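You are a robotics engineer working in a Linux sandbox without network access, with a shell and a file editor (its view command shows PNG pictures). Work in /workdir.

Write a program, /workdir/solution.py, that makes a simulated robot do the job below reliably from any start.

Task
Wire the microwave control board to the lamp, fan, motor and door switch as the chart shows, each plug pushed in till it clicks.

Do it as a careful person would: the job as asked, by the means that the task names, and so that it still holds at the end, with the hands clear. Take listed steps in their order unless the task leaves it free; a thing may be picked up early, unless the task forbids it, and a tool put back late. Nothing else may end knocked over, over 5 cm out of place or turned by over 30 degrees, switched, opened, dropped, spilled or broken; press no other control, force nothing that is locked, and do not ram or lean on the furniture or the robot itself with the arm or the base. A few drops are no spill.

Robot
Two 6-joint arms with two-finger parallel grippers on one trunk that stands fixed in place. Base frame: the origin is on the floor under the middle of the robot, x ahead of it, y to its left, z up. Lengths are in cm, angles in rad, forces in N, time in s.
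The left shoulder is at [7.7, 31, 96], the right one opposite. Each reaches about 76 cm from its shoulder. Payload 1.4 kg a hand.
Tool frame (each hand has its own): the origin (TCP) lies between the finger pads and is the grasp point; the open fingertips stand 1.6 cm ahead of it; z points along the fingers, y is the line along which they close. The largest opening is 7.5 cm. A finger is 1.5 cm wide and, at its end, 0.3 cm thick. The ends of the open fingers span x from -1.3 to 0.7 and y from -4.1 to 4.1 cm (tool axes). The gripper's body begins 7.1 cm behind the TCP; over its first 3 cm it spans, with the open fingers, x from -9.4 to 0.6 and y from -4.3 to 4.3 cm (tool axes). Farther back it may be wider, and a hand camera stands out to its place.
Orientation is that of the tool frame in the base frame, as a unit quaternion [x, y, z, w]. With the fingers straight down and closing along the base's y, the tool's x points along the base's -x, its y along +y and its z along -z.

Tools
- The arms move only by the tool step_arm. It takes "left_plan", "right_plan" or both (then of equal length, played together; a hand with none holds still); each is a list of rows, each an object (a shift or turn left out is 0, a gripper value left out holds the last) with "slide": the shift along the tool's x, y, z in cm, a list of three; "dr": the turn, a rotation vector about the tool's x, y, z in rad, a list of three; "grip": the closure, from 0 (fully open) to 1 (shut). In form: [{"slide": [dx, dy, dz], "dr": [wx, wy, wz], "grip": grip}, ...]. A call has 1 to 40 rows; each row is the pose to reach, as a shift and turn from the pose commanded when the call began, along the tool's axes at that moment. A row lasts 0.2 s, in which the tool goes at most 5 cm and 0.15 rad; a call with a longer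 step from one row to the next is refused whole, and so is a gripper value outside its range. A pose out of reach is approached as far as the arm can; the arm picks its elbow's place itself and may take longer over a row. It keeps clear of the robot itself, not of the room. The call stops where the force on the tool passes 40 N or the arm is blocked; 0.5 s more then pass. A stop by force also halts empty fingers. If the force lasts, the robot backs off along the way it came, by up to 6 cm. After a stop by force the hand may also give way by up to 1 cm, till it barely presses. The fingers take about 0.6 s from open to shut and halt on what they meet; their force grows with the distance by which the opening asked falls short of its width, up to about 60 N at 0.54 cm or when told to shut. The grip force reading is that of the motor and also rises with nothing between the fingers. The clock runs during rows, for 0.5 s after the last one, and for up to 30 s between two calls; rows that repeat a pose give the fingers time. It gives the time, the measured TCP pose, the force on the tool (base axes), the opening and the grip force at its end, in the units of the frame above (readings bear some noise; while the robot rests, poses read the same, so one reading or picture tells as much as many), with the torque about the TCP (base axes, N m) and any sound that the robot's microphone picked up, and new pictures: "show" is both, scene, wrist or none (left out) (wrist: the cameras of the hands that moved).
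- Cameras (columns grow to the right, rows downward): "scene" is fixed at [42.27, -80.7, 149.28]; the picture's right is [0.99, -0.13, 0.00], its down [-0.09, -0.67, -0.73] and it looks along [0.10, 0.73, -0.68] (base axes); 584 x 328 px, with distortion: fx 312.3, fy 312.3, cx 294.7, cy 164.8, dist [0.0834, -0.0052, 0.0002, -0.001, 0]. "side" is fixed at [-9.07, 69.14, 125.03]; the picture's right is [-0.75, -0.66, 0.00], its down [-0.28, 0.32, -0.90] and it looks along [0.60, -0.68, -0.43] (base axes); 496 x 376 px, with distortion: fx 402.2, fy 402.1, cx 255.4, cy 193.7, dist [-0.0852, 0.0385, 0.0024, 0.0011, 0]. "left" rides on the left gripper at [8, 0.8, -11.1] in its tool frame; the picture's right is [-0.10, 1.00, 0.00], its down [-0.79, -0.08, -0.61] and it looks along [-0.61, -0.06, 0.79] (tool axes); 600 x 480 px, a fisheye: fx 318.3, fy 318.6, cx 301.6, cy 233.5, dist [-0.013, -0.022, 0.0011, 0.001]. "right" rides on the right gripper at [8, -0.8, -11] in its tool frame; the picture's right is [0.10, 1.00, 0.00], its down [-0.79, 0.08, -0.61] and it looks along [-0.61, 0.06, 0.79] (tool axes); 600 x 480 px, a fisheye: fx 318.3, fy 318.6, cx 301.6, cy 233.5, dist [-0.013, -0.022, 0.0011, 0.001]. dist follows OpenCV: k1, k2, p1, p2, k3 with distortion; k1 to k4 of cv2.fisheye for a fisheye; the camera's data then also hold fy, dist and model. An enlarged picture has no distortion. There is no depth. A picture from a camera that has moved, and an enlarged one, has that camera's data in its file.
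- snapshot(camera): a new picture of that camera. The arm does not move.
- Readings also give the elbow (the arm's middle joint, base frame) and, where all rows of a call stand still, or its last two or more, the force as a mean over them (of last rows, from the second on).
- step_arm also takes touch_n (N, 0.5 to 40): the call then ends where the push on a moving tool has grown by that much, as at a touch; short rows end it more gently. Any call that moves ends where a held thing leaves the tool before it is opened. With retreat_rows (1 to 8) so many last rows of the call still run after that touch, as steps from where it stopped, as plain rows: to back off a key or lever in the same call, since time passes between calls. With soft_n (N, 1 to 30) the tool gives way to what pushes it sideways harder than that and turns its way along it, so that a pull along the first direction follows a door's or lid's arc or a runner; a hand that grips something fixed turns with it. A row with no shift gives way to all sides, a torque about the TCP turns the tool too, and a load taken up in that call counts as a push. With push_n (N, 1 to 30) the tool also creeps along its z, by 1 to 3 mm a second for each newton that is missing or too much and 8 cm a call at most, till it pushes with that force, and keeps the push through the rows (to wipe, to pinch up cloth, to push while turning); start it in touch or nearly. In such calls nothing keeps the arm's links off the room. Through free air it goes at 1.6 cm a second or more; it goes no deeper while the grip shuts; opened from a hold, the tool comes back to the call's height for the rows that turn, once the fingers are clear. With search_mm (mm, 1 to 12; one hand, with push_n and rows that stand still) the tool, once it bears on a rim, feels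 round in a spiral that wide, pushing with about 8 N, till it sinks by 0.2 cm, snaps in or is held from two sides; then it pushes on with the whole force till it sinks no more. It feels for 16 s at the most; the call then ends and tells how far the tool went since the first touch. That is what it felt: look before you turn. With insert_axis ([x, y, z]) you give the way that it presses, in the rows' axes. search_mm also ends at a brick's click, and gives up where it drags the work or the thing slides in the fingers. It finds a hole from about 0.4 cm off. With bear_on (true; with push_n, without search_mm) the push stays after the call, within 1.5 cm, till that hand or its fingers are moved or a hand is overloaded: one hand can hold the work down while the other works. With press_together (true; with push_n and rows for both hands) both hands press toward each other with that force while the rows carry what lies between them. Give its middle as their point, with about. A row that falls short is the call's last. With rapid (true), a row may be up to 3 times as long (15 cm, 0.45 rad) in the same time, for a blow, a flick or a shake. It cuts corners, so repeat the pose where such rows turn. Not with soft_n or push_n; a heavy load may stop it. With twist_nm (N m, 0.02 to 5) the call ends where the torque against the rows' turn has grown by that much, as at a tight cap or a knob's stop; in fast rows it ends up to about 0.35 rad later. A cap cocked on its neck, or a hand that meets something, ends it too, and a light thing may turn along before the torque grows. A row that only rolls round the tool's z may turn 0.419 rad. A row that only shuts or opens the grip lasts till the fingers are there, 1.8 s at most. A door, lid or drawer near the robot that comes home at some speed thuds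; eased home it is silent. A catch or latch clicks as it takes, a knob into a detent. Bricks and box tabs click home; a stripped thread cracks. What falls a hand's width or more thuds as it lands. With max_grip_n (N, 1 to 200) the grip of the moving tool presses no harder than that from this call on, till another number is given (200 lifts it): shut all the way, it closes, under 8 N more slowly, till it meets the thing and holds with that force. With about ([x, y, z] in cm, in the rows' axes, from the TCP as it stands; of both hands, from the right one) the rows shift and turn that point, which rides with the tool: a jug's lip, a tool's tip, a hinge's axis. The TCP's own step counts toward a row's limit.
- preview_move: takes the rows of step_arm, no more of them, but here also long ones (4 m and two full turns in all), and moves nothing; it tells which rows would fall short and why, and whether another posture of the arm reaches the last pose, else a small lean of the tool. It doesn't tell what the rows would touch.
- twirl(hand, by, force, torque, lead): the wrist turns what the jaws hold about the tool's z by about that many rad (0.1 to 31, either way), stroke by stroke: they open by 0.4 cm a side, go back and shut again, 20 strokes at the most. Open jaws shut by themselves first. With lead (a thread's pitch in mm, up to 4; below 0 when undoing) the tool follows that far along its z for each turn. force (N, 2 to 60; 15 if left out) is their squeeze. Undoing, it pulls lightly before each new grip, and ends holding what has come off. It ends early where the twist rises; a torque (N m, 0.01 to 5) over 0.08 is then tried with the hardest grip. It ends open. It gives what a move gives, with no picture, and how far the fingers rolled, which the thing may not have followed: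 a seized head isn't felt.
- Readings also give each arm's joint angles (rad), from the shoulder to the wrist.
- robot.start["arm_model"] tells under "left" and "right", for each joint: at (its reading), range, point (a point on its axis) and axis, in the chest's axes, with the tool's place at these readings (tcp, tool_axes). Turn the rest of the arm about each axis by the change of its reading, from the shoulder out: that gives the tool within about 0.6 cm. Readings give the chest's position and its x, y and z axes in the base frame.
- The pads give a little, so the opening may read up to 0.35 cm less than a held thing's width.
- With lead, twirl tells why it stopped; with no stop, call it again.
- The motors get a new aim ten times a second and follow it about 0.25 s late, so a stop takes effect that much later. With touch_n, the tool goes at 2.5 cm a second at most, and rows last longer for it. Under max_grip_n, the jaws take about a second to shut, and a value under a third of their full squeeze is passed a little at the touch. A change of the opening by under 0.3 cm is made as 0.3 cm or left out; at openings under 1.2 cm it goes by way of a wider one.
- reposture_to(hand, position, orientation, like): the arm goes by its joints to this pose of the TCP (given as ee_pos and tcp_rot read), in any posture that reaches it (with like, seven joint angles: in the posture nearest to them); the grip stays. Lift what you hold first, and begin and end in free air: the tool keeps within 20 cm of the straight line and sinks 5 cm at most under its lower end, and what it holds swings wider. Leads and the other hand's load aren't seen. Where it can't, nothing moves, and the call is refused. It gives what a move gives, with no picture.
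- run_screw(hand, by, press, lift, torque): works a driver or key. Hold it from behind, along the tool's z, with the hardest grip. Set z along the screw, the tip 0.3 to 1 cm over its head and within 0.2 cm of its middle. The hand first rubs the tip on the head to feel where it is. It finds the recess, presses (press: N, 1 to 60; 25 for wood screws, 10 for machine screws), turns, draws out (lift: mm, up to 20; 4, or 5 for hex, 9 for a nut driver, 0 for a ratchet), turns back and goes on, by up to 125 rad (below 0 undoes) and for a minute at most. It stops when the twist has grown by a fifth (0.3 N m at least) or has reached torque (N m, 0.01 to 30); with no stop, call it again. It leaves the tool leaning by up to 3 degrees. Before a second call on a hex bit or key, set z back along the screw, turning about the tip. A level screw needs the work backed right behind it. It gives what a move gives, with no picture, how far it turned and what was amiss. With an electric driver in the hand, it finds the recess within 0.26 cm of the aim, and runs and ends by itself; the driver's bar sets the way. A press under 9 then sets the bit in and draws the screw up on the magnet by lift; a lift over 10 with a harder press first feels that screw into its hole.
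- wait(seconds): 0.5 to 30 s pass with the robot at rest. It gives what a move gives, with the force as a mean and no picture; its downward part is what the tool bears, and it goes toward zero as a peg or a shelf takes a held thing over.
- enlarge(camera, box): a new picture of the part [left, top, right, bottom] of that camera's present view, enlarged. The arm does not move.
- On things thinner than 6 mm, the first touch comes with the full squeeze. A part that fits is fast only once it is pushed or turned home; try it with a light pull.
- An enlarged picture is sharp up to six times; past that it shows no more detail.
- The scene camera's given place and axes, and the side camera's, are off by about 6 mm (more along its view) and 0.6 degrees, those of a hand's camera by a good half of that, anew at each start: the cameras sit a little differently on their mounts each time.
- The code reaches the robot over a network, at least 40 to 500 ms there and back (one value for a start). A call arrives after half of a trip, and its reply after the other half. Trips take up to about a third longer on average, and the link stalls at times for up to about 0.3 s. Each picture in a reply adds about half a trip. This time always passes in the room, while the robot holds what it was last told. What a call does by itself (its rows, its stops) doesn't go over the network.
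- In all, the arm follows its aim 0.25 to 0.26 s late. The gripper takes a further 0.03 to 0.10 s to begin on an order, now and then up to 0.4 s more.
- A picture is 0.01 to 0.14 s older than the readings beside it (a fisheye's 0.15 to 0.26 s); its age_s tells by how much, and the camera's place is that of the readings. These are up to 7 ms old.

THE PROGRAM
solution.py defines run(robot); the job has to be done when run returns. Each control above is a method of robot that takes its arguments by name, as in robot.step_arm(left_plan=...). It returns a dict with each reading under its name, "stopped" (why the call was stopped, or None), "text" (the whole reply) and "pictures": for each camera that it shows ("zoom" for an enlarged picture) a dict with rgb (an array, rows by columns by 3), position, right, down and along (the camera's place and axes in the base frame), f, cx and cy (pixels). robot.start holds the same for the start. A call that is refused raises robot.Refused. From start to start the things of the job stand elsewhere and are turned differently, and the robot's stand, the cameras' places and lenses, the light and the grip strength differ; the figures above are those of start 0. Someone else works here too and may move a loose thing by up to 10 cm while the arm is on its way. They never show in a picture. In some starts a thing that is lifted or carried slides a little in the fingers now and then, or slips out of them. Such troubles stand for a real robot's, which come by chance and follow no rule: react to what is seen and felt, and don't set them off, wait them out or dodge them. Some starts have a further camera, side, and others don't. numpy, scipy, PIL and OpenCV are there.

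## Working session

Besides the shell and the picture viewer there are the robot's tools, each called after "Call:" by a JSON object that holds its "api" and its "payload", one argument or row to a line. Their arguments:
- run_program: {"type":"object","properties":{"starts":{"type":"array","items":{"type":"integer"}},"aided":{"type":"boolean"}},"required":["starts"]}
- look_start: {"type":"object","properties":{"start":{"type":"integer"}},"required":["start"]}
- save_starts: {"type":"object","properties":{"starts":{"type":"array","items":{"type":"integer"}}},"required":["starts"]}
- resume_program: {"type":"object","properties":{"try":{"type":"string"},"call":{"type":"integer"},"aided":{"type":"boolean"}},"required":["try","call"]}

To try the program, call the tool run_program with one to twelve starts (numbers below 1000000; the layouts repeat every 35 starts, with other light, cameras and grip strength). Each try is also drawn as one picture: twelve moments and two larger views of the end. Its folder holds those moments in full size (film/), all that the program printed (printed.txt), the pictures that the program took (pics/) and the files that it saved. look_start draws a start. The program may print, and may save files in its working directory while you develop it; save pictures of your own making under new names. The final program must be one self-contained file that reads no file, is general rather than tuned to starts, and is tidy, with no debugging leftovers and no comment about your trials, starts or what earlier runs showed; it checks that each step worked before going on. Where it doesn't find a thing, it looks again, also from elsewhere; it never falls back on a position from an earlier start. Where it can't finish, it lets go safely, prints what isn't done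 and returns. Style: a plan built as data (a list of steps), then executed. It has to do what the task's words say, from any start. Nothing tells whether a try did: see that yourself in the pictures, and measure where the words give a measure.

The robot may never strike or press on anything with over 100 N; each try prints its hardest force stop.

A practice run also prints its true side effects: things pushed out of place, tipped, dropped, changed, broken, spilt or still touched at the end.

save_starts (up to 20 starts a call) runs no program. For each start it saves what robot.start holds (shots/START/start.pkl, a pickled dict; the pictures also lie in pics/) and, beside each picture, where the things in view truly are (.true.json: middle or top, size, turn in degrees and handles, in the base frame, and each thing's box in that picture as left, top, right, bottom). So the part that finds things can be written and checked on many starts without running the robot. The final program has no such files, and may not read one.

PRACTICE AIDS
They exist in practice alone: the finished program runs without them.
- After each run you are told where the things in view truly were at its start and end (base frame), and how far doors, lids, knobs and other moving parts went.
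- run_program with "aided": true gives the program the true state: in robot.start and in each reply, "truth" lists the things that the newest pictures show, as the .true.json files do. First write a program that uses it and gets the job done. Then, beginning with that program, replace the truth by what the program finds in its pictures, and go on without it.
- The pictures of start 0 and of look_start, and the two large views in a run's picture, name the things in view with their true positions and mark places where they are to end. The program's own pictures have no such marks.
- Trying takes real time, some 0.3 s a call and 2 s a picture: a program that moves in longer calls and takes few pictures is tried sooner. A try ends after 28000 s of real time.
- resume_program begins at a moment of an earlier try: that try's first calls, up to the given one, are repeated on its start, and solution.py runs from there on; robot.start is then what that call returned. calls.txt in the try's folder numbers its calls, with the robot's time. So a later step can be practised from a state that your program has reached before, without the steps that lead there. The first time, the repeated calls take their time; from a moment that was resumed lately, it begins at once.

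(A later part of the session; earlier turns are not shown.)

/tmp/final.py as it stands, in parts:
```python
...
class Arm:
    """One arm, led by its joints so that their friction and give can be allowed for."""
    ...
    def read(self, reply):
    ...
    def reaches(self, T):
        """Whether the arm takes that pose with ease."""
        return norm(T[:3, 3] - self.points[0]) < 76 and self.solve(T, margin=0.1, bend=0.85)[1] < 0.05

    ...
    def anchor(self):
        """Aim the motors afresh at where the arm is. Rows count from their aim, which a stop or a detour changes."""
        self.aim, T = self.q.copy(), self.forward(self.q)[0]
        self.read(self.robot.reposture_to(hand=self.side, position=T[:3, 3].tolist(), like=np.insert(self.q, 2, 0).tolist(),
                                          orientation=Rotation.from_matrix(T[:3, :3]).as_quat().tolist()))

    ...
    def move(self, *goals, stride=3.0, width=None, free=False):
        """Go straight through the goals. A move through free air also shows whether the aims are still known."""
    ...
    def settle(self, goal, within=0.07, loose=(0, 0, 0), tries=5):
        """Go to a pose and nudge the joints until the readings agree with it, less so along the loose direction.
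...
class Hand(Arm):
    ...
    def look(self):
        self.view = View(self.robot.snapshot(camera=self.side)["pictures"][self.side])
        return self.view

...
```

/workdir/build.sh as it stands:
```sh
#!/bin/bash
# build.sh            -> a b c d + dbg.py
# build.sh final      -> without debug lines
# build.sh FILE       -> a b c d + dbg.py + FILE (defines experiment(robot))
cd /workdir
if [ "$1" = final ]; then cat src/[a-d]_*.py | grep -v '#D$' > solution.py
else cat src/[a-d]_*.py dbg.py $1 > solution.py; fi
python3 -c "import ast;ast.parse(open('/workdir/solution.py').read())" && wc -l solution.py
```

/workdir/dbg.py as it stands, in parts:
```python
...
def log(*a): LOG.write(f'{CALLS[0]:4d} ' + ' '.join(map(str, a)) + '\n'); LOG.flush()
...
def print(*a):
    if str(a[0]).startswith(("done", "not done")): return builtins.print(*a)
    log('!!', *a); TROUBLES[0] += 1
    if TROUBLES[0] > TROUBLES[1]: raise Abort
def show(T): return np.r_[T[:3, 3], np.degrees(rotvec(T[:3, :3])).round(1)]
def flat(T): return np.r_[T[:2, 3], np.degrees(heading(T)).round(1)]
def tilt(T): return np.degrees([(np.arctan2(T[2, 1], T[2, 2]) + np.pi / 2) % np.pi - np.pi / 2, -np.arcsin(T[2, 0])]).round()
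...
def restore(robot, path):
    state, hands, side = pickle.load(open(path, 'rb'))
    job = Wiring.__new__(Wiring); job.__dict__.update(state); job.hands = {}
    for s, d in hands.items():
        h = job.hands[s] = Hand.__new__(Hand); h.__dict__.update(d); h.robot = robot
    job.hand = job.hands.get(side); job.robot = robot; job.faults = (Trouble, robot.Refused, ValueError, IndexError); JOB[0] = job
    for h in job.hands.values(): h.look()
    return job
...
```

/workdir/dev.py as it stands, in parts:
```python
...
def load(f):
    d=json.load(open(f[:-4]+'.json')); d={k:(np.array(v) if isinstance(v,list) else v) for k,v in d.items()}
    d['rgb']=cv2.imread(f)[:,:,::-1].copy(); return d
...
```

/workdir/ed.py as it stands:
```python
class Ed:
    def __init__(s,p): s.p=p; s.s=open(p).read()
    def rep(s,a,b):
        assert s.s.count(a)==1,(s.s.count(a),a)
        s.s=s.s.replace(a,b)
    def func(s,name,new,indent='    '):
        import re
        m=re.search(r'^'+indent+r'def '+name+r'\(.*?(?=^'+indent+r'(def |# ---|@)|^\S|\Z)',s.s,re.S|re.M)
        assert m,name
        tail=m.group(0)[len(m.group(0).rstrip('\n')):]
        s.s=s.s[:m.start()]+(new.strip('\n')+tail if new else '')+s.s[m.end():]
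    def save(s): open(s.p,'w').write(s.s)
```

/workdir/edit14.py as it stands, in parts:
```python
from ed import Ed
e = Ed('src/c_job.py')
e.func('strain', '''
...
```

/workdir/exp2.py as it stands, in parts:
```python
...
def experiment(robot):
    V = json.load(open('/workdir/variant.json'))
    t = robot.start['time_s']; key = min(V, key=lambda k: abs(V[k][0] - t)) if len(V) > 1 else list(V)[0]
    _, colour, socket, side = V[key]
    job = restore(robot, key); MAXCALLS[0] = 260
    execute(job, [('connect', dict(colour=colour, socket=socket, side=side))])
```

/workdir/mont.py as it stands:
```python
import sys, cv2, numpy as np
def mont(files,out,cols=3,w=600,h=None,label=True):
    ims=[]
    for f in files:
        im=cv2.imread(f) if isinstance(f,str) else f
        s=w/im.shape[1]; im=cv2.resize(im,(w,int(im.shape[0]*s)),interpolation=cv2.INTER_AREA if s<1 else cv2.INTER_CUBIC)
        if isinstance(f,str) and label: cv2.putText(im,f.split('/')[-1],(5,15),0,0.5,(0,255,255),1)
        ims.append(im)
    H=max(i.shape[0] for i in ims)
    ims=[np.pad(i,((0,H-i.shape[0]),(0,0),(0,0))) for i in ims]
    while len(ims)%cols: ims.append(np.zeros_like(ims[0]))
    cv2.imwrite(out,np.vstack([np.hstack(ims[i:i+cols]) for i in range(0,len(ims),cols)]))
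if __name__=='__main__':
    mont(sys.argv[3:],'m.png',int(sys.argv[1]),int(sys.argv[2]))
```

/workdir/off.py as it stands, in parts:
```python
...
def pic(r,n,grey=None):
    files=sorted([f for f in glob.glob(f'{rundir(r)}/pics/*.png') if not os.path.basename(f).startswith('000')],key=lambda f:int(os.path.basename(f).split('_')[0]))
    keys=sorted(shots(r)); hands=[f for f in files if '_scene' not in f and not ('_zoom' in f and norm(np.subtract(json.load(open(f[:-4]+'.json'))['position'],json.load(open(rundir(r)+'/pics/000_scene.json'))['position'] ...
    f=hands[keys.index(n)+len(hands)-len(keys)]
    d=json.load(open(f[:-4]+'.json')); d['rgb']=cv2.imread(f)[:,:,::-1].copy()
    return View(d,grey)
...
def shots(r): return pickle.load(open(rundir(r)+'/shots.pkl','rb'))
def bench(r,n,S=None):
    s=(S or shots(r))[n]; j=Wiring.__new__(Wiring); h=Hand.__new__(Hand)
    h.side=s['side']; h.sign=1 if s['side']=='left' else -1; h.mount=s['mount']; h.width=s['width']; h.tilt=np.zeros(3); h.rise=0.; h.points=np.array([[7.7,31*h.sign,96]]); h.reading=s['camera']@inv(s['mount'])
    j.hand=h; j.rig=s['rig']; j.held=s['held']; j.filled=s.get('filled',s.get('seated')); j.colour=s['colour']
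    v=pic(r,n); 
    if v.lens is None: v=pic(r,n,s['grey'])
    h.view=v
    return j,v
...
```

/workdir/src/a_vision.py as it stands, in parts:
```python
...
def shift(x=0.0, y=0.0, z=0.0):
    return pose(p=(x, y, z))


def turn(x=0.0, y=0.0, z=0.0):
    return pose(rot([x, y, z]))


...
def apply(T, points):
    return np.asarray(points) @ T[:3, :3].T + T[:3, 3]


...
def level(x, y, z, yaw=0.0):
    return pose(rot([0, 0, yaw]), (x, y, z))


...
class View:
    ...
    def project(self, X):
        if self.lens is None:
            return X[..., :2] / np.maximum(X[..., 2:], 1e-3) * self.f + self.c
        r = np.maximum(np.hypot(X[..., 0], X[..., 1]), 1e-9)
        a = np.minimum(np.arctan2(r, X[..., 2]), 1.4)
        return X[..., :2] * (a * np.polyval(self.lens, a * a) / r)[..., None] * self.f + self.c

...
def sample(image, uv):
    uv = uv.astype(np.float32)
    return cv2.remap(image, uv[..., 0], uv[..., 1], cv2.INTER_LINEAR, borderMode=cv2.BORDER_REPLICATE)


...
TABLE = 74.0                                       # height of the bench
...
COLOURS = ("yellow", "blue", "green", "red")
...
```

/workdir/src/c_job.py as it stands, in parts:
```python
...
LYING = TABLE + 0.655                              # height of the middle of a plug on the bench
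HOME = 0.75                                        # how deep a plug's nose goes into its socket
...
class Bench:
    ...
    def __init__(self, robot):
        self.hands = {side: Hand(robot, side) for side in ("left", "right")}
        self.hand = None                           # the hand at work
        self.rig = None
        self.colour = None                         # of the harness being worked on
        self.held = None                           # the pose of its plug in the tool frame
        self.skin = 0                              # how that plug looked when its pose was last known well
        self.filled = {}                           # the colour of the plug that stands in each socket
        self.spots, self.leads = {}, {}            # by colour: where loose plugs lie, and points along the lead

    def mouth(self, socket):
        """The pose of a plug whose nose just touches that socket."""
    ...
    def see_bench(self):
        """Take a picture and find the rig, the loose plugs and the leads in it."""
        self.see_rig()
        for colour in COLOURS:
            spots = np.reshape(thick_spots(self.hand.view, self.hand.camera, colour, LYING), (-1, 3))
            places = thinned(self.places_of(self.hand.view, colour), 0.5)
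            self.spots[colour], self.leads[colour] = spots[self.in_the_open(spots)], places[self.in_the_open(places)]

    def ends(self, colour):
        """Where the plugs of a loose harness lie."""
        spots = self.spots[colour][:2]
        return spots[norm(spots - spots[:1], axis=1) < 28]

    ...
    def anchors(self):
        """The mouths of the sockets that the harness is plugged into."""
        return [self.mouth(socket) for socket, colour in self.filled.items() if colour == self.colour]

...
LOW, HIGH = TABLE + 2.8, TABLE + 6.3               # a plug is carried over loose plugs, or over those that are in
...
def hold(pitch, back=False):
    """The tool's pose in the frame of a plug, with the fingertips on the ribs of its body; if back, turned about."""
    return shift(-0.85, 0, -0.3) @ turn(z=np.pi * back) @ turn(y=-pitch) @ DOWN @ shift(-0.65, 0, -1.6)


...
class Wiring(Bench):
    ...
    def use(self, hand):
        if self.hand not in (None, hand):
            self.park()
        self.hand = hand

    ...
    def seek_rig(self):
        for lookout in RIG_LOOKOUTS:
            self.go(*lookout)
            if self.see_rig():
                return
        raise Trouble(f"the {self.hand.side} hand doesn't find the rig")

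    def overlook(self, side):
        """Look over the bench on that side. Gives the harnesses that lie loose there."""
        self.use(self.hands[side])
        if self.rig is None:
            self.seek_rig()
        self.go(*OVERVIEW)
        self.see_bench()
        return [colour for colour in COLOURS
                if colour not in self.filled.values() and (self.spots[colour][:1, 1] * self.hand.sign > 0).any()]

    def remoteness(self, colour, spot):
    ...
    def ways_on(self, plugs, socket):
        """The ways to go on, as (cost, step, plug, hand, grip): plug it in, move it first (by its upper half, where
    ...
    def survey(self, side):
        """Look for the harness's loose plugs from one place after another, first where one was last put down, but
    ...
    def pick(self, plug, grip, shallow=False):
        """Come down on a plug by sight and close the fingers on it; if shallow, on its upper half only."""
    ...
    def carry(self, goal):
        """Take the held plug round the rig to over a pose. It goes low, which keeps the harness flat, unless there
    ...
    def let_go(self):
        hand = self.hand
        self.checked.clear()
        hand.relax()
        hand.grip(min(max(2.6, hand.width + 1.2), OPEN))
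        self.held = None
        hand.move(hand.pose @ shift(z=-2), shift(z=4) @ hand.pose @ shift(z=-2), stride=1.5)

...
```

```bash
cd /workdir && cat > exp.py <<'E'
import json
BEDS = [('/workdir/runs/048_start260/state_437_connect.pkl', 'red', 2, 'right'),
        ('/workdir/runs/048_start273/state_187_connect.pkl', 'red', 2, 'right'),
        ('/workdir/runs/039_start216/state_358_connect.pkl', 'green', 5, 'right')]
def bed(robot):
    for path, colour, socket, side in BEDS:
        hands = pickle.load(open(path, 'rb'))[1]
        if all(norm(hands[s]['reading'][:3, 3] - robot.start[s + '_ee_pos']) < 0.5 for s in hands):
            job = restore(robot, path); break
    else:
        job = restore(robot, '/workdir/runs/051_start284/state_293_connect.pkl'); colour, socket, side = 'yellow', 3, 'left'
        for h in job.hands.values(): h.read(robot.start); h.anchor()
        job.hand = job.hands['left']; job.hand.move(shift(z=5) @ job.hand.pose); job.seek_rig()
    job.colour, job.taken, job.laid, job.setbacks = colour, [], [], 0
    for k, v in dict(edges={}).items(): job.__dict__.setdefault(k, v)
    return job, socket, side
def experiment(robot):
    V = json.load(open('/workdir/variant.json'))
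    job, socket, side = bed(robot)
    MAXCALLS[0] = 400
    def state(tag):
        plugs = job.survey(side); A = job.anchors()[0]
        builtins.print(tag, [(flat(inv(A) @ p).round().tolist(), tilt(p).tolist()) for p in plugs])
        return plugs
    plugs = state('before')
    for bearing, yaw, span in V['lays']:
        if not plugs or abs(tilt(plugs[0])[0]) < 30: break
        plug = plugs[0]; job.taken.append(plug); A = job.anchors()[0]
        s = 1 if side == 'left' else -1
        def at(length, z):
            T = A @ shift(HOME - 2.35) @ turn(z=s * np.radians(bearing)) @ shift(length) @ turn(z=s * np.radians(yaw - bearing)) @ shift(2.35)
            T[2, 3] = z; return T
        ways = [w for w in job.ways_on(plugs, socket) if w[1] in ('move', 'lift') and w[3].reaches(at(span, LOW) @ hold(*w[4]))]
        if not ways: builtins.print('unreachable', bearing, yaw); continue
        _, step, plug, hand, grip = min(ways, key=lambda w: w[0])
        job.use(hand); job.pick(plug, grip, step == 'lift')
        job.carry(at(24, LYING) @ inv(job.held) @ job.held)
        for length in (28, *np.arange(31, span + 0.1, 1.0)):
            hand.move(at(length, LOW) @ inv(job.held), stride=1.0)
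            builtins.print(length, show(inv(at(length, LOW)) @ hand.pose @ job.held)[:3], hand.force.round(1)); hand.look()
        down = at(31, LYING + 0.1) @ inv(job.held)
        hand.move(down, stride=1.0); hand.settle(down, 0.25)
        job.laid.append(at(31, LYING)); hand.look()
        job.let_go()
        plugs = state(f'after {bearing, yaw, span} {step} {grip}')
E
echo '{"lays":[[105,80,35],[105,80,37]]}' > variant.json; ./build.sh exp.py; python3 - <<'E'
import pickle
print(pickle.load(open('/workdir/runs/051_start284/state_293_connect.pkl','rb'))[0]['filled'])
E
```

```text
1850 solution.py
{1: 'blue', 4: 'blue', 0: 'yellow'}
```

Call:
{"api": "resume_program", "payload": {
  "try": "048_start260",
  "call": 437
}}

```text
start 260: the program ran to its end; ended at 678 s after 10 calls; force stops 0; side effects: none; picture: runs/052_start260/film.png
truly, at the start (base frame, cm): yellow harness lead middle [39.8, 36.7, 74.2]; yellow harness plug middle [50.1, 39.9, 74.7], turned -86.0 degrees; yellow harness plug middle [50.5, 35.1, 74.6], turned -86.0 degrees; blue harness lead middle [51.1, 41.8, 74.3]; blue harness plug middle [59.8, 41.6, 74.6], turned -75.0 degrees; blue harness plug middle [61.0, 37.0, 74.6], turned -75.0 degrees; red harness lead middle [45.6, -32.5, 74.4]; red harness plug middle [56.0, -29.7, 74.6], turned -85.0 degrees; red harness plug middle [56.2, -34.6, 74.6], turned -89.0 degrees; green harness lead middle [41.4, -27.0, 74.4]; green harness plug middle [49.8, -20.0, 74.6], turned -64.0 degrees; green harness plug middle [51.5, -24.5, 74.6], turned -64.0 degrees
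truly, at the end (base frame, cm): yellow harness lead middle [37.8, 25.5, 74.2]; yellow harness plug middle [44.4, 35.3, 74.6], turned -44.0 degrees; yellow harness plug middle [46.0, 30.3, 74.6], turned -37.0 degrees; blue harness lead middle [51.1, 41.8, 74.3]; blue harness plug middle [59.8, 41.6, 74.6], turned -75.0 degrees; blue harness plug middle [61.0, 37.0, 74.6], turned -75.0 degrees; red harness lead middle [36.1, -8.5, 75.8]; red harness plug middle [36.4, -20.1, 74.7], turned 18.0 degrees; red harness plug middle [48.3, -5.6, 77.6], turned 85.0 degrees; green harness lead middle [40.6, -5.5, 75.9]; green harness plug middle [47.7, -13.0, 77.6], turned -95.0 degrees; green harness plug middle [48.9, 1.7, 77.6], turned -94.0 degrees; test rig middle [55.9, 6.9, 77.6], turned -95.0 degrees; wiring chart middle [77.0, 1.7, 87.3], turned -93.0 degrees
before [([-4.0, 2.0, 59.0], [0.0, -2.0])]
in 3 calls 10 troubles 0
```

```bash
cd /workdir && cat runs/052_start260/log.txt | cut -c1-160; sed -n '/ 437 ====/,/ 445 /p' runs/048_start260/log.txt | cut -c1-160 | head -12
```

```text
   7   rig [56.21  7.08 -5.8 ] 0.09 0.61 [-0.92 -3.65] 0.53
   9   rig [55.69  6.54 -5.8 ] 0.65 0.65 [-1.17 -3.47] 0.21
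  10   spot [45.84 29.72 74.66] 0.94 [46.4  30.24 74.37  1.2  -2.   52.8 ]
  10 END {1: 'blue', 4: 'blue', 0: 'yellow'} 677 cpu 3 23:38:55
 437 ==== connect {'colour': 'red', 'socket': 2, 'side': 'right'} 662 cpu 36 21:57:43
 439   rig [54.64  7.57 -2.5 ] 0.62 0.62 [ 0.89 -4.75] 0.89
 441   rig [54.77  7.49 -1.9 ] 0.64 0.64 [-0.39 -5.68] 0.16
 442   spot [ 36.33 -20.34  74.66] 1.0 [ 36.53 -20.37  74.56  88.1  -12.6  -15.3 ]
 442  take move right [ 36.5  -20.38 -17.8 ] [89.  2.] (0.44, False)
 445   down 4 [ 36.9  -20.97 -18.7 ] [89.  0.] miss [ 0.64 -0.54 -4.47 -0.   -0.5  -0.7 ] 0.9 0
```

```bash
cd /workdir && python3 - <<'E'
from ed import Ed
e=Ed('exp.py')
e.rep('''    for path, colour, socket, side in BEDS:
        hands = pickle.load(open(path, 'rb'))[1]
        if all(norm(hands[s]['reading'][:3, 3] - robot.start[s + '_ee_pos']) < 0.5 for s in hands):
            job = restore(robot, path); break
''','''    t = robot.start['time_s']
    for (path, colour, socket, side) in BEDS:
        run, call = os.path.dirname(path), int(os.path.basename(path).split('_')[1])
        if abs(float(open(run + '/calls.txt').read().splitlines()[call - 1].split()[1]) - t) < 0.35:
            job = restore(robot, path); break
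''')
e.save()
E
./build.sh exp.py; sed -n 437p runs/048_start260/calls.txt;  sed -n 187p runs/048_start273/calls.txt; sed -n 358p runs/039_start216/calls.txt
```

```text
1851 solution.py
437 663.1 s enlarge
187 227.3 s enlarge
358 479.5 s enlarge
```

Call:
{"api": "resume_program", "payload": {
  "try": "048_start260",
  "call": 437
}}

```text
start 260: the program ran to its end; ended at 795 s after 91 calls; force stops 0; side effects: none; picture: runs/053_start260/film.png
truly, at the start (base frame, cm): yellow harness lead middle [39.8, 36.7, 74.2]; yellow harness plug middle [50.1, 39.9, 74.7], turned -86.0 degrees; yellow harness plug middle [50.5, 35.1, 74.6], turned -86.0 degrees; blue harness lead middle [51.1, 41.8, 74.3]; blue harness plug middle [59.8, 41.6, 74.6], turned -75.0 degrees; blue harness plug middle [61.0, 37.0, 74.6], turned -75.0 degrees; red harness lead middle [45.6, -32.5, 74.4]; red harness plug middle [56.0, -29.7, 74.6], turned -85.0 degrees; red harness plug middle [56.2, -34.6, 74.6], turned -89.0 degrees; green harness lead middle [41.4, -27.0, 74.4]; green harness plug middle [49.8, -20.0, 74.6], turned -64.0 degrees; green harness plug middle [51.5, -24.5, 74.6], turned -64.0 degrees
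truly, at the end (base frame, cm): yellow harness lead middle [37.8, 25.5, 74.2]; yellow harness plug middle [44.4, 35.3, 74.6], turned -44.0 degrees; yellow harness plug middle [46.0, 30.3, 74.6], turned -37.0 degrees; blue harness lead middle [51.1, 41.8, 74.3]; blue harness plug middle [59.8, 41.6, 74.6], turned -75.0 degrees; blue harness plug middle [61.0, 37.0, 74.6], turned -75.0 degrees; red harness lead middle [37.6, -18.8, 76.0]; red harness plug middle [36.8, -36.0, 74.8], turned 34.0 degrees; red harness plug middle [48.1, -5.8, 77.6], turned 99.0 degrees; green harness lead middle [41.9, -7.3, 76.0]; green harness plug middle [47.7, -13.0, 77.6], turned -95.0 degrees; green harness plug middle [48.9, 1.7, 77.6], turned -94.0 degrees
before [([-10.0, -16.0, -16.0], [89.0, 1.0])]
28 [-0.23 -0.01 -0.16] [0.2 0.9 1.8]
31.0 [-0.3   0.08 -0.12] [ 3.3  0.9 -1.6]
32.0 [-0.18  0.01 -0.05] [ 3.5  1.3 -1.3]
33.0 [-0.46  0.15 -0.1 ] [ 3.4  1.  -1.3]
34.0 [-0.45  0.2  -0.09] [ 3.4  2.2 -1.5]
35.0 [-0.7   0.37 -0.11] [ 3.4  2.7 -0.9]
after (105, 80, 35) move (0.44, False) [([-8.0, -31.0, -49.0], [89.0, 0.0])]
28 [-0.11 -0.02 -0.19] [0.3 0.8 1.4]
31.0 [-0.13  0.06 -0.07] [ 3.3  1.1 -1.5]
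32.0 [-0.14  0.01 -0.05] [ 2.9  0.8 -1. ]
33.0 [-0.16  0.05 -0.02] [ 3.3  1.  -1.4]
34.0 [-0.27  0.06 -0.07] [ 2.8  0.9 -1.4]
35.0 [-0.4   0.18 -0.04] [ 3.6  1.  -1.6]
36.0 [-0.58  0.32 -0.05] [ 3.   2.4 -1.4]
37.0 [-0.98  0.48 -0.09] [ 3.4  3.2 -1. ]
after (105, 80, 37) move (0.44, False) [([-8.0, -31.0, -50.0], [90.0, 1.0])]
in 3 calls 91 troubles 0
```

```bash
cd /workdir && P=runs/053_start260/pics; python3 mont.py 4 450 $(ls $P/*_right.png | grep -v 000_ | sed -n '2,3p;5p;8,10p;12p;15p;17,20p')
```

```text
(no output)
```

View /workdir/m.png

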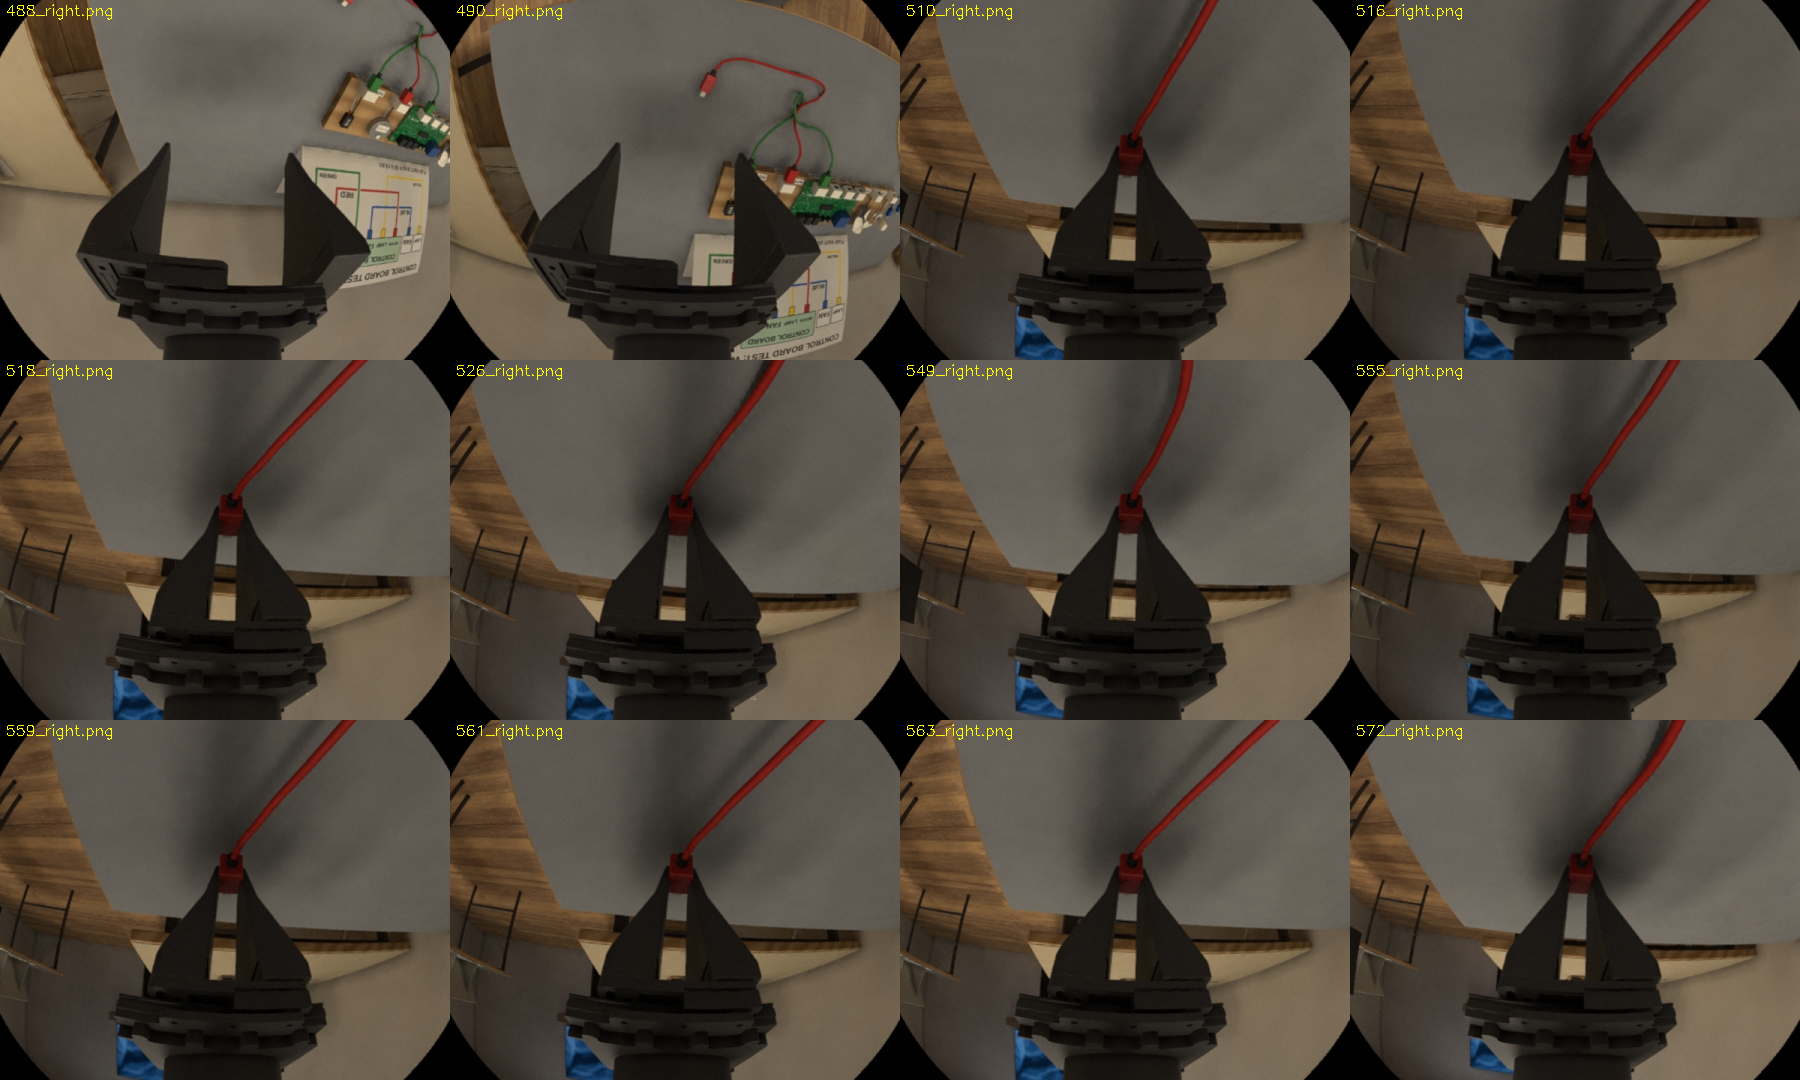

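```bash
cd /workdir && python3 - <<'E'
s=open('exp.py').read()
i=s.index("    for bearing, yaw, span in V['lays']:")
s=s[:i]+'''    for bearing, yaw, span, sense, over in V['lays']:
        if not plugs or abs(tilt(plugs[0])[0]) < 30: break
        plug = plugs[0]; job.taken.append(plug); A = job.anchors()[0]
        s = 1 if side == 'left' else -1
        def at(length, z, roll=0):
            T = A @ shift(HOME - 2.35) @ turn(z=s * np.radians(bearing)) @ shift(length) @ turn(z=s * np.radians(yaw - bearing)) @ shift(2.35)
            T[2, 3] = z; return T @ turn(x=np.radians(roll) * sense * -s)
        stops = [at(span - 1, TABLE + 5), at(span, TABLE + 5 + over / 20, over), at(span, TABLE + 3, 62), at(span, TABLE + 1.45, 62)]
        ways = [w for w in job.ways_on(plugs, socket) if w[1] in ('move', 'lift') and all(w[3].reaches(T @ hold(*w[4])) for T in stops)]
        if not ways: builtins.print('unreachable', bearing, yaw, sense, over); continue
        _, step, plug, hand, grip = min(ways, key=lambda w: w[0])
        job.use(hand); job.pick(plug, grip, step == 'lift')
        job.carry(at(24, LYING))
        for T in stops:
            hand.move(T @ inv(job.held), stride=1.5); hand.look()
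        hand.settle(T @ inv(job.held), 0.25)
        job.laid.append(at(span, LYING))
        job.let_go()
        plugs = state(f'after {bearing, yaw, span, sense, over} {step} {grip}')
'''
open('exp.py','w').write(s)
E
echo '{"lays":[[105,80,29,1,62],[105,80,29,1,100],[105,80,29,1,125]]}' > variant.json; ./build.sh exp.py
```

```text
1850 solution.py
```

Call:
{"api": "resume_program", "payload": {
  "try": "048_start260",
  "call": 437
}}

```text
start 260: the program ran to its end; ended at 671 s after 7 calls; force stops 0; side effects: none; picture: runs/054_start260/film.png
truly, at the start (base frame, cm): yellow harness lead middle [39.8, 36.7, 74.2]; yellow harness plug middle [50.1, 39.9, 74.7], turned -86.0 degrees; yellow harness plug middle [50.5, 35.1, 74.6], turned -86.0 degrees; blue harness lead middle [51.1, 41.8, 74.3]; blue harness plug middle [59.8, 41.6, 74.6], turned -75.0 degrees; blue harness plug middle [61.0, 37.0, 74.6], turned -75.0 degrees; red harness lead middle [45.6, -32.5, 74.4]; red harness plug middle [56.0, -29.7, 74.6], turned -85.0 degrees; red harness plug middle [56.2, -34.6, 74.6], turned -89.0 degrees; green harness lead middle [41.4, -27.0, 74.4]; green harness plug middle [49.8, -20.0, 74.6], turned -64.0 degrees; green harness plug middle [51.5, -24.5, 74.6], turned -64.0 degrees
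truly, at the end (base frame, cm): yellow harness lead middle [37.8, 25.5, 74.2]; yellow harness plug middle [44.4, 35.3, 74.6], turned -44.0 degrees; yellow harness plug middle [46.0, 30.3, 74.6], turned -37.0 degrees; blue harness lead middle [51.1, 41.8, 74.3]; blue harness plug middle [59.8, 41.6, 74.6], turned -75.0 degrees; blue harness plug middle [61.0, 37.0, 74.6], turned -75.0 degrees; red harness lead middle [36.1, -8.5, 75.8]; red harness plug middle [36.4, -20.1, 74.7], turned 18.0 degrees; red harness plug middle [48.3, -5.6, 77.6], turned 85.0 degrees; green harness lead middle [40.6, -5.5, 75.9]; green harness plug middle [47.7, -13.0, 77.6], turned -95.0 degrees; green harness plug middle [48.9, 1.7, 77.6], turned -94.0 degrees; test rig middle [55.9, 6.9, 77.6], turned -95.0 degrees
before [([-10.0, -16.0, -16.0], [89.0, 1.0])]
unreachable 105 80 1 62
unreachable 105 80 1 100
unreachable 105 80 1 125
in 3 calls 7 troubles 0
```

Call:
{"api": "resume_program", "payload": {
  "try": "048_start273",
  "call": 187
}}

```text
start 273: the program ran to its end; ended at 279 s after 41 calls; force stops 0; side effects: none; picture: runs/055_start273/film.png
truly, at the start (base frame, cm): yellow harness lead middle [34.4, 43.9, 74.2]; yellow harness plug middle [45.2, 44.3, 74.6], turned -101.0 degrees; yellow harness plug middle [44.2, 39.5, 74.6], turned -101.0 degrees; blue harness lead middle [56.1, 44.0, 74.2]; blue harness plug middle [62.6, 52.6, 74.6], turned -51.0 degrees; blue harness plug middle [65.7, 48.9, 74.6], turned -51.0 degrees; red harness lead middle [36.7, -23.4, 74.2]; red harness plug middle [46.7, -27.3, 74.6], turned -124.0 degrees; red harness plug middle [44.0, -31.3, 74.6], turned -124.0 degrees; green harness lead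 middle [37.3, -13.9, 74.2]; green harness plug middle [47.2, -18.0, 74.6], turned -125.0 degrees; green harness plug middle [44.4, -21.9, 74.6], turned -125.0 degrees
truly, at the end (base frame, cm): yellow harness lead middle [34.4, 43.9, 74.2]; yellow harness plug middle [45.2, 44.3, 74.6], turned -101.0 degrees; yellow harness plug middle [44.2, 39.5, 74.6], turned -101.0 degrees; blue harness lead middle [56.1, 44.0, 74.2]; blue harness plug middle [62.6, 52.6, 74.6], turned -51.0 degrees; blue harness plug middle [65.7, 48.9, 74.6], turned -51.0 degrees; red harness lead middle [44.7, -14.0, 76.5]; red harness plug middle [51.4, -0.6, 77.6], turned 97.0 degrees; red harness plug middle [48.4, -30.2, 74.6], turned -158.0 degrees; green harness lead middle [43.1, -1.7, 75.9]; green harness plug middle [52.3, -8.0, 77.6], turned -84.0 degrees; green harness plug middle [50.6, 6.6, 77.6], turned -81.0 degrees
before [([-10.0, -23.0, -76.0], [89.0, -2.0])]
after (105, 80, 29, 1, 62) move (0.15, False) [([-6.0, -29.0, -76.0], [-1.0, -1.0])]
in 3 calls 41 troubles 0
```

Call:
{"api": "resume_program", "payload": {
  "try": "050_start284",
  "call": 373
}}

```text
start 284: the program ran to its end; ended at 656 s after 12 calls; force stops 0; side effects: none; picture: runs/056_start284/film.png
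truly, at the start (base frame, cm): yellow harness lead middle [62.8, 18.6, 74.2]; yellow harness plug middle [71.9, 24.4, 74.6], turned -71.0 degrees; yellow harness plug middle [73.5, 19.8, 74.6], turned -71.0 degrees; blue harness lead middle [54.1, 32.2, 74.2]; blue harness plug middle [64.9, 32.7, 74.6], turned -101.0 degrees; blue harness plug middle [64.0, 27.9, 74.6], turned -101.0 degrees; red harness lead middle [53.5, -49.9, 74.2]; red harness plug middle [62.5, -44.1, 74.6], turned -70.0 degrees; red harness plug middle [64.2, -48.7, 74.6], turned -70.0 degrees; green harness lead middle [53.9, -38.0, 74.2]; green harness plug middle [62.4, -31.4, 74.6], turned -65.0 degrees; green harness plug middle [64.5, -35.7, 74.6], turned -65.0 degrees
truly, at the end (base frame, cm): yellow harness lead middle [30.5, 18.8, 75.7]; yellow harness plug middle [41.0, 15.5, 77.5], turned 105.0 degrees; yellow harness plug middle [36.5, 28.7, 74.7], turned -150.0 degrees; blue harness lead middle [36.7, -1.1, 75.8]; blue harness plug middle [47.3, -6.0, 77.6], turned -75.0 degrees; blue harness plug middle [43.1, 8.3, 77.6], turned -72.0 degrees; red harness lead middle [53.5, -49.9, 74.2]; red harness plug middle [62.5, -44.1, 74.6], turned -70.0 degrees; red harness plug middle [64.2, -48.7, 74.6], turned -70.0 degrees; green harness lead middle [53.9, -38.0, 74.2]; green harness plug middle [62.4, -31.4, 74.6], turned -65.0 degrees; green harness plug middle [64.5, -35.7, 74.6], turned -65.0 degrees; test rig middle [53.1, -2.4, 77.6], turned -74.0 degrees
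before [([0.0, 14.0, -9.0], [89.0, -0.0])]
unreachable 105 80 1 62
unreachable 105 80 1 100
unreachable 105 80 1 125
in 3 calls 12 troubles 0
```

```bash
cd /workdir && cat > t26.py <<'E'
exec(open('off.py').read())
class R: start=pickle.load(open(sorted(glob.glob('shots/*/start.pkl'))[0],'rb'))
h=Arm(R,'left')
for pitch in (0.15,0.44):
  for roll in (62,-62):
    print('pitch',pitch,'roll',roll,'(left hand; rows x, cols y; entries: max outward yaw of 0,20..100 reachable as range)')
    for x in (34,38,42,46,50,54):
        row=[]
        for y in (30,36,42,48,54):
            ok=[yaw for yaw in range(-40,121,20) if h.reaches(level(x,y,TABLE+1.45,np.radians(yaw))@turn(x=np.radians(roll))@hold(pitch))]
            row.append(f'{ok[0]:4d}..{ok[-1]:<4d}' if ok else '    -     ')
        print(x,' '.join(row))
E
python3 t26.py
```

```text
pitch 0.15 roll 62 (left hand; rows x, cols y; entries: max outward yaw of 0,20..100 reachable as range)
34  -40..20    -40..20    -20..40    -20..40    -20..40  
38  -40..0     -40..20    -40..20    -20..40    -20..40  
42  -40..0     -40..20    -40..20    -40..20    -40..20  
46  -40..0     -40..0     -40..20    -40..20    -40..20  
50  -40..0     -40..0     -40..0     -40..0     -40..0   
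54  -40..-20   -40..0     -40..0     -40..0     -40..0   
pitch 0.15 roll -62 (left hand; rows x, cols y; entries: max outward yaw of 0,20..100 reachable as range)
34  -20..40      0..60     20..80     20..80     40..80  
38    0..40      0..60     20..80     20..80     40..80  
42    0..60      0..60     20..80     20..80     40..80  
46    0..60     20..80     20..80     40..80     40..80  
50    0..80     20..80     20..80     40..80     40..80  
54   20..80     20..80     40..80     40..80     60..80  
pitch 0.44 roll 62 (left hand; rows x, cols y; entries: max outward yaw of 0,20..100 reachable as range)
34  -20..40    -20..40      0..40      0..60      0..60  
38  -20..20    -20..40    -20..40      0..40      0..60  
42  -40..20    -20..20    -20..40    -20..40    -20..40  
46  -40..20    -40..20    -20..20    -40..40    -40..40  
50  -40..0     -40..20    -40..20    -40..20    -40..20  
54  -40..0     -40..0     -40..20    -40..20    -40..20  
pitch 0.44 roll -62 (left hand; rows x, cols y; entries: max outward yaw of 0,20..100 reachable as range)
34  -40..20    -20..40      0..60      0..60     20..80  
38  -20..20    -20..40      0..60     20..60     20..80  
42  -20..40      0..40      0..60     20..60     20..80  
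46  -20..40      0..40      0..60     20..80     20..80  
50    0..80      0..80      0..80     20..80     40..80  
54    0..80      0..80     20..80     20..80     40..80  
```

```bash
cd /workdir && sed -i 's/turn(z=s \* np.radians(yaw - bearing)) @ shift(2.35)/turn(z=s * np.radians(yaw - bearing) - heading(A)) @ shift(2.35)/' exp.py && echo '{"lays":[[100,60,29,1,62],[100,60,30,1,62],[100,60,29,1,90]]}' > variant.json; ./build.sh exp.py
```

```text
1850 solution.py
```

Call:
{"api": "resume_program", "payload": {
  "try": "048_start260",
  "call": 437
}}

```text
start 260: the program ran to its end; ended at 722 s after 38 calls; force stops 0; side effects: none; picture: runs/057_start260/film.png
truly, at the start (base frame, cm): yellow harness lead middle [39.8, 36.7, 74.2]; yellow harness plug middle [50.1, 39.9, 74.7], turned -86.0 degrees; yellow harness plug middle [50.5, 35.1, 74.6], turned -86.0 degrees; blue harness lead middle [51.1, 41.8, 74.3]; blue harness plug middle [59.8, 41.6, 74.6], turned -75.0 degrees; blue harness plug middle [61.0, 37.0, 74.6], turned -75.0 degrees; red harness lead middle [45.6, -32.5, 74.4]; red harness plug middle [56.0, -29.7, 74.6], turned -85.0 degrees; red harness plug middle [56.2, -34.6, 74.6], turned -89.0 degrees; green harness lead middle [41.4, -27.0, 74.4]; green harness plug middle [49.8, -20.0, 74.6], turned -64.0 degrees; green harness plug middle [51.5, -24.5, 74.6], turned -64.0 degrees
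truly, at the end (base frame, cm): yellow harness lead middle [37.8, 25.5, 74.2]; yellow harness plug middle [44.4, 35.3, 74.6], turned -44.0 degrees; yellow harness plug middle [46.0, 30.3, 74.6], turned -37.0 degrees; blue harness lead middle [51.1, 41.8, 74.3]; blue harness plug middle [59.8, 41.6, 74.6], turned -75.0 degrees; blue harness plug middle [61.0, 37.0, 74.6], turned -75.0 degrees; red harness lead middle [38.3, -16.1, 75.7]; red harness plug middle [39.4, -32.6, 75.5], turned 17.0 degrees; red harness plug middle [48.3, -5.6, 77.6], turned 85.0 degrees; green harness lead middle [40.8, -6.7, 75.8]; green harness plug middle [47.7, -13.0, 77.6], turned -95.0 degrees; green harness plug middle [48.9, 1.7, 77.6], turned -94.0 degrees
before [([-10.0, -16.0, -16.0], [89.0, 1.0])]
after (100, 60, 29, 1, 62) move (0.44, False) [([-6.0, -28.0, -61.0], [-19.0, -26.0])]
in 3 calls 38 troubles 0
```

Call:
{"api": "resume_program", "payload": {
  "try": "050_start284",
  "call": 373
}}

```text
start 284: the program crashed; ended at 760 s after 82 calls; force stops 0; side effects: none; picture: runs/058_start284/film.png
truly, at the start (base frame, cm): yellow harness lead middle [62.8, 18.6, 74.2]; yellow harness plug middle [71.9, 24.4, 74.6], turned -71.0 degrees; yellow harness plug middle [73.5, 19.8, 74.6], turned -71.0 degrees; blue harness lead middle [54.1, 32.2, 74.2]; blue harness plug middle [64.9, 32.7, 74.6], turned -101.0 degrees; blue harness plug middle [64.0, 27.9, 74.6], turned -101.0 degrees; red harness lead middle [53.5, -49.9, 74.2]; red harness plug middle [62.5, -44.1, 74.6], turned -70.0 degrees; red harness plug middle [64.2, -48.7, 74.6], turned -70.0 degrees; green harness lead middle [53.9, -38.0, 74.2]; green harness plug middle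 [62.4, -31.4, 74.6], turned -65.0 degrees; green harness plug middle [64.5, -35.7, 74.6], turned -65.0 degrees
truly, at the end (base frame, cm): yellow harness lead middle [29.7, 21.8, 75.2]; yellow harness plug middle [40.9, 15.5, 77.5], turned 103.0 degrees; yellow harness plug middle [32.8, 35.2, 75.0], turned -156.0 degrees; blue harness lead middle [36.7, -1.2, 75.8]; blue harness plug middle [47.3, -6.0, 77.6], turned -75.0 degrees; blue harness plug middle [43.1, 8.2, 77.6], turned -72.0 degrees; red harness lead middle [53.5, -49.9, 74.2]; red harness plug middle [62.5, -44.1, 74.6], turned -70.0 degrees; red harness plug middle [64.2, -48.7, 74.6], turned -70.0 degrees; green harness lead middle [53.9, -38.0, 74.2]; green harness plug middle [62.4, -31.4, 74.6], turned -65.0 degrees; green harness plug middle [64.5, -35.7, 74.6], turned -65.0 degrees; test rig middle [53.0, -2.4, 77.6], turned -74.0 degrees
before [([0.0, 14.0, -9.0], [89.0, -0.0])]
after (100, 60, 29, 1, 62) move (0.44, False) [([-1.0, 21.0, 8.0], [-88.0, -11.0])]
in 3 calls 82 troubles 0
Traceback (most recent call last):
  File "solution.py", line 1799, in run
    try: (globals().get('experiment') or _run)(ROBOT[0])
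         ~~~~~~~~~~~~~~~~~~~~~~~~~~~~~~~~~~~~~^^^^^^^^^^
  File "solution.py", line 1843, in experiment
    job.use(hand); job.pick(plug, grip, step == 'lift')
                   ~~~~~~~~^^^^^^^^^^^^^^^^^^^^^^^^^^^^
  File "solution.py", line 1373, in pick
    raise Trouble("the hand doesn't get down to the plug")
<run_path>.Trouble: the hand doesn't get down to the plug
```

Call:
{"api": "resume_program", "payload": {
  "try": "039_start216",
  "call": 358
}}

```text
start 216: the program ran to its end; ended at 524 s after 31 calls; force stops 0; side effects: none; picture: runs/059_start216/film.png
truly, at the start (base frame, cm): yellow harness lead middle [59.8, 33.2, 74.2]; yellow harness plug middle [70.5, 31.9, 74.6], turned -110.0 degrees; yellow harness plug middle [68.8, 27.4, 74.6], turned -110.0 degrees; blue harness lead middle [65.7, 35.2, 74.5]; blue harness plug middle [75.4, 38.8, 74.6], turned -75.0 degrees; blue harness plug middle [76.6, 34.2, 74.6], turned -76.0 degrees; red harness lead middle [47.8, -38.5, 74.2]; red harness plug middle [57.7, -42.6, 74.6], turned -126.0 degrees; red harness plug middle [54.9, -46.5, 74.6], turned -126.0 degrees; green harness lead middle [52.3, -31.9, 74.2]; green harness plug middle [62.9, -29.8, 74.6], turned -91.0 degrees; green harness plug middle [62.7, -34.6, 74.6], turned -91.0 degrees; test rig middle [53.2, -2.7, 77.6], turned -85.0 degrees
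truly, at the end (base frame, cm): yellow harness lead middle [37.6, 7.4, 76.2]; yellow harness plug middle [46.5, -1.3, 77.6], turned -86.0 degrees; yellow harness plug middle [44.9, 17.2, 77.6], turned -84.0 degrees; blue harness lead middle [37.8, 1.0, 76.4]; blue harness plug middle [46.8, -5.1, 77.6], turned -87.0 degrees; blue harness plug middle [45.5, 9.7, 77.6], turned -84.0 degrees; red harness lead middle [47.8, -38.5, 74.2]; red harness plug middle [57.7, -42.6, 74.6], turned -126.0 degrees; red harness plug middle [54.9, -46.5, 74.6], turned -126.0 degrees; green harness lead middle [44.6, -35.0, 77.0]; green harness plug middle [45.5, -50.6, 74.6], turned 6.0 degrees; green harness plug middle [48.5, -23.7, 77.6], turned -85.0 degrees
before [([11.0, -6.0, 12.0], [-88.0, 1.0])]
after (100, 60, 29, 1, 62) move (0.68, False) [([-5.0, -27.0, -90.0], [-3.0, -2.0])]
in 5 calls 31 troubles 0
```

```bash
cd /workdir && python3 - <<'E'
from ed import Ed
e=Ed('src/c_job.py')
e.rep('''        self.spots, self.leads = {}, {}            # by colour: where loose plugs lie, and points along the lead
''','''        self.spots, self.leads = {}, {}            # by colour: where loose plugs lie, and points along the lead
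        self.edges = dict(left=50, right=50)       # how far out the bench reaches on each side, at least
''')
e.rep('''    def ends(self, colour):
''','''    def see_edge(self):
        """Find in the newest picture how far out the bench's grey reaches on the hand's side."""
        hand, outs = self.hand, np.arange(44, 76, 0.5)
        places = np.stack(np.meshgrid(np.arange(38, 50), outs * hand.sign, TABLE), axis=-1)[:, :, 0]
        tone = sample(hand.view.tone, hand.view.project(apply(inv(hand.camera), places)))
        grey = ((norm(tone[..., 1:], axis=2) < 0.15) & (tone[..., 0] > -0.3)).mean(axis=1) > 0.4
        self.edges[hand.side] = next((out for i, out in enumerate(outs) if not grey[i:i + 6].any()), outs[-1])

    def inland(self, points):
        """How far inside the bench's side edges the outermost of these points lies."""
        y = np.asarray(points)[..., 1]
        return min(self.edges["left"] - y.max(), self.edges["right"] + y.min())

    def ends(self, colour):
''')
e.rep('''        self.see_bench()
        return [colour for colour in COLOURS''','''        self.see_bench()
        self.see_edge()
        log('  edge', self.edges) #D
        return [colour for colour in COLOURS''')
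e.save()
E
cat > t27.py <<'E'
exec(open('off.py').read())
for r in sorted(glob.glob('/workdir/runs/0[345][0-9]_start*')):
    if r[14:17] not in ('036','037','038','039','048','051') or not os.path.exists(r+'/shots.pkl'): continue
    S=shots(r); out={'left':[],'right':[]}
    for k in sorted(S):
        s=S[k]
        if not 110<s['camera'][2,3] or s['rig'] is None: continue
        if pic(r,k).lens is None: continue
        j,v=bench(r,k); j.edges={}; j.see_edge(); out[s['side']].append(j.edges[s['side']]-j.hand.sign*S[max(S)]['rig'][1,3])
    print(r[14:], round(S[max(S)]['rig'][1,3],1), *[f'{s[0]} {min(a):.1f}..{max(a):.1f}' for s,a in out.items()], end=' | ' )
    if int(r[-1])%2: print()
E
python3 t27.py
```

```text
036_start143 3.4 l 59.1..59.6 r 62.4..62.9 | 
036_start146 -2.6 l 60.6..61.1 r 60.9..61.9 | 036_start150 2.2 l 60.8..61.3 r 60.7..61.7 | 036_start153 7.9 l 59.6..61.1 r 61.9..62.9 | 
036_start154 1.9 l 60.6..61.6 r 60.9..61.4 | 036_start156 -8.8 l 61.3..62.3 r 59.7..60.7 | 036_start159 0.6 l 61.9..62.9 r 59.6..60.1 | 
036_start163 -3.7 l 61.2..61.7 r 60.3..60.8 | 
036_start164 2.5 l 60.0..60.5 r 61.5..62.0 | 036_start165 2.9 l 59.6..61.1 r 61.9..62.4 | 
036_start166 5.5 l 63.0..63.5 r 60.0..60.0 | 036_start167 -7.3 l 59.8..60.8 r 61.2..62.2 | 
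037_start175 -3.8 l 61.3..62.3 r 60.2..60.7 | 
037_start176 -9.3 l 62.3..63.3 r 59.7..60.2 | 037_start177 -1.3 l 59.3..60.3 r 62.2..63.7 | 
037_start179 -3.9 l 60.9..62.9 r 59.1..60.1 | 
037_start180 8.6 l 58.9..59.4 r 63.1..63.6 | 037_start182 3.4 l 59.6..60.1 r 62.4..62.9 | 037_start183 0.8 l 62.2..62.7 r 59.8..59.8 | 
037_start184 -9.0 l 62.0..62.5 r 59.5..61.5 | 037_start186 0.6 l 62.9..63.4 r 59.1..59.6 | 037_start187 6.4 l 61.6..61.6 r 60.4..60.9 | 
037_start190 6.5 l 60.5..61.5 r 60.0..60.5 | 037_start192 7.9 l 59.1..61.1 r 62.4..62.9 | 038_start193 3.7 l 58.8..60.3 r 61.7..62.7 | 
038_start195 7.3 l 60.2..61.2 r 61.8..61.8 | 
038_start196 5.9 l 61.1..62.6 r 59.9..60.4 | 038_start197 -6.2 l 64.2..65.2 r 57.3..58.3 | 
038_start203 13.2 l 59.3..60.3 r 62.2..62.2 | 
038_start204 -3.0 l 61.0..61.5 r 60.5..61.5 | 038_start205 1.1 l 61.4..62.4 r 60.1..60.1 | 
038_start206 2.6 l 59.9..60.4 r 62.1..62.1 | 038_start207 -8.2 l 61.2..61.7 r 60.3..61.8 | 
038_start208 6.5 l 61.5..62.5 r 60.5..61.0 | 038_start209 3.4 l 59.6..61.1 r 62.4..63.4 | 
039_start213 3.3 l 59.2..59.7 r 62.3..62.8 | 
039_start216 -2.6 l 60.6..61.1 r 60.9..61.9 | 039_start220 2.2 l 60.8..61.3 r 60.7..61.7 | 039_start223 6.2 l 61.3..62.3 r 60.2..61.2 | 
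039_start224 2.0 l 61.0..61.5 r 60.5..61.0 | 039_start225 7.0 l 60.0..61.0 r 60.5..61.0 | 
039_start226 -8.8 l 61.8..61.8 r 59.7..60.7 | 039_start232 -6.5 l 65.0..65.5 r 57.0..58.0 | 039_start233 -3.6 l 61.1..61.6 r 60.4..60.9 | 
039_start234 2.5 l 60.0..61.0 r 61.5..62.0 | 039_start235 2.8 l 59.7..61.7 r 61.8..62.3 | 
039_start237 -7.2 l 60.2..60.7 r 60.8..62.3 | 
048_start250 8.7 l 58.8..59.8 r 63.2..63.7 | 048_start251 -2.6 l 61.1..61.1 r 61.4..62.4 | 
048_start258 8.0 l 59.5..60.5 r 62.0..63.0 | 048_start260 6.4 l 60.6..61.6 r 59.9..60.4 | 048_start261 -8.9 l 61.9..62.4 r 59.6..61.1 | 
048_start265 7.3 l 60.2..61.2 r 61.3..61.8 | 
048_start266 6.0 l 61.0..62.0 r 60.0..60.5 | 048_start267 -6.1 l 64.6..64.6 r 57.4..58.4 | 
048_start268 -3.8 l 61.3..62.3 r 60.2..61.2 | 048_start269 2.5 l 60.0..60.5 r 61.5..62.5 | 
048_start272 -7.2 l 60.2..60.7 r 61.3..62.8 | 048_start273 13.3 l 58.7..59.7 r 62.3..62.3 | 
051_start284 -3.9 l 61.4..62.4 r 59.1..60.1 | 051_start297 8.0 l 59.0..61.0 r 62.5..63.0 | 
051_start298 3.7 l 59.3..60.3 r 62.2..62.7 | 051_start299 0.4 l 62.1..63.1 r 59.4..59.9 | 
051_start305 2.8 l 59.7..61.2 r 61.8..62.3 | 
051_start306 5.5 l 63.0..63.5 r 59.5..60.5 | 051_start309 -3.1 l 61.1..62.1 r 60.4..61.4 | 
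051_start310 1.1 l 61.4..62.4 r 60.1..60.1 | 051_start311 2.5 l 60.0..61.0 r 61.5..62.0 | 
051_start312 -8.3 l 61.3..61.8 r 60.2..61.7 | 051_start313 6.3 l 61.7..62.2 r 60.3..60.8 | 
051_start314 2.3 l 60.7..62.7 r 61.3..61.8 | 
```

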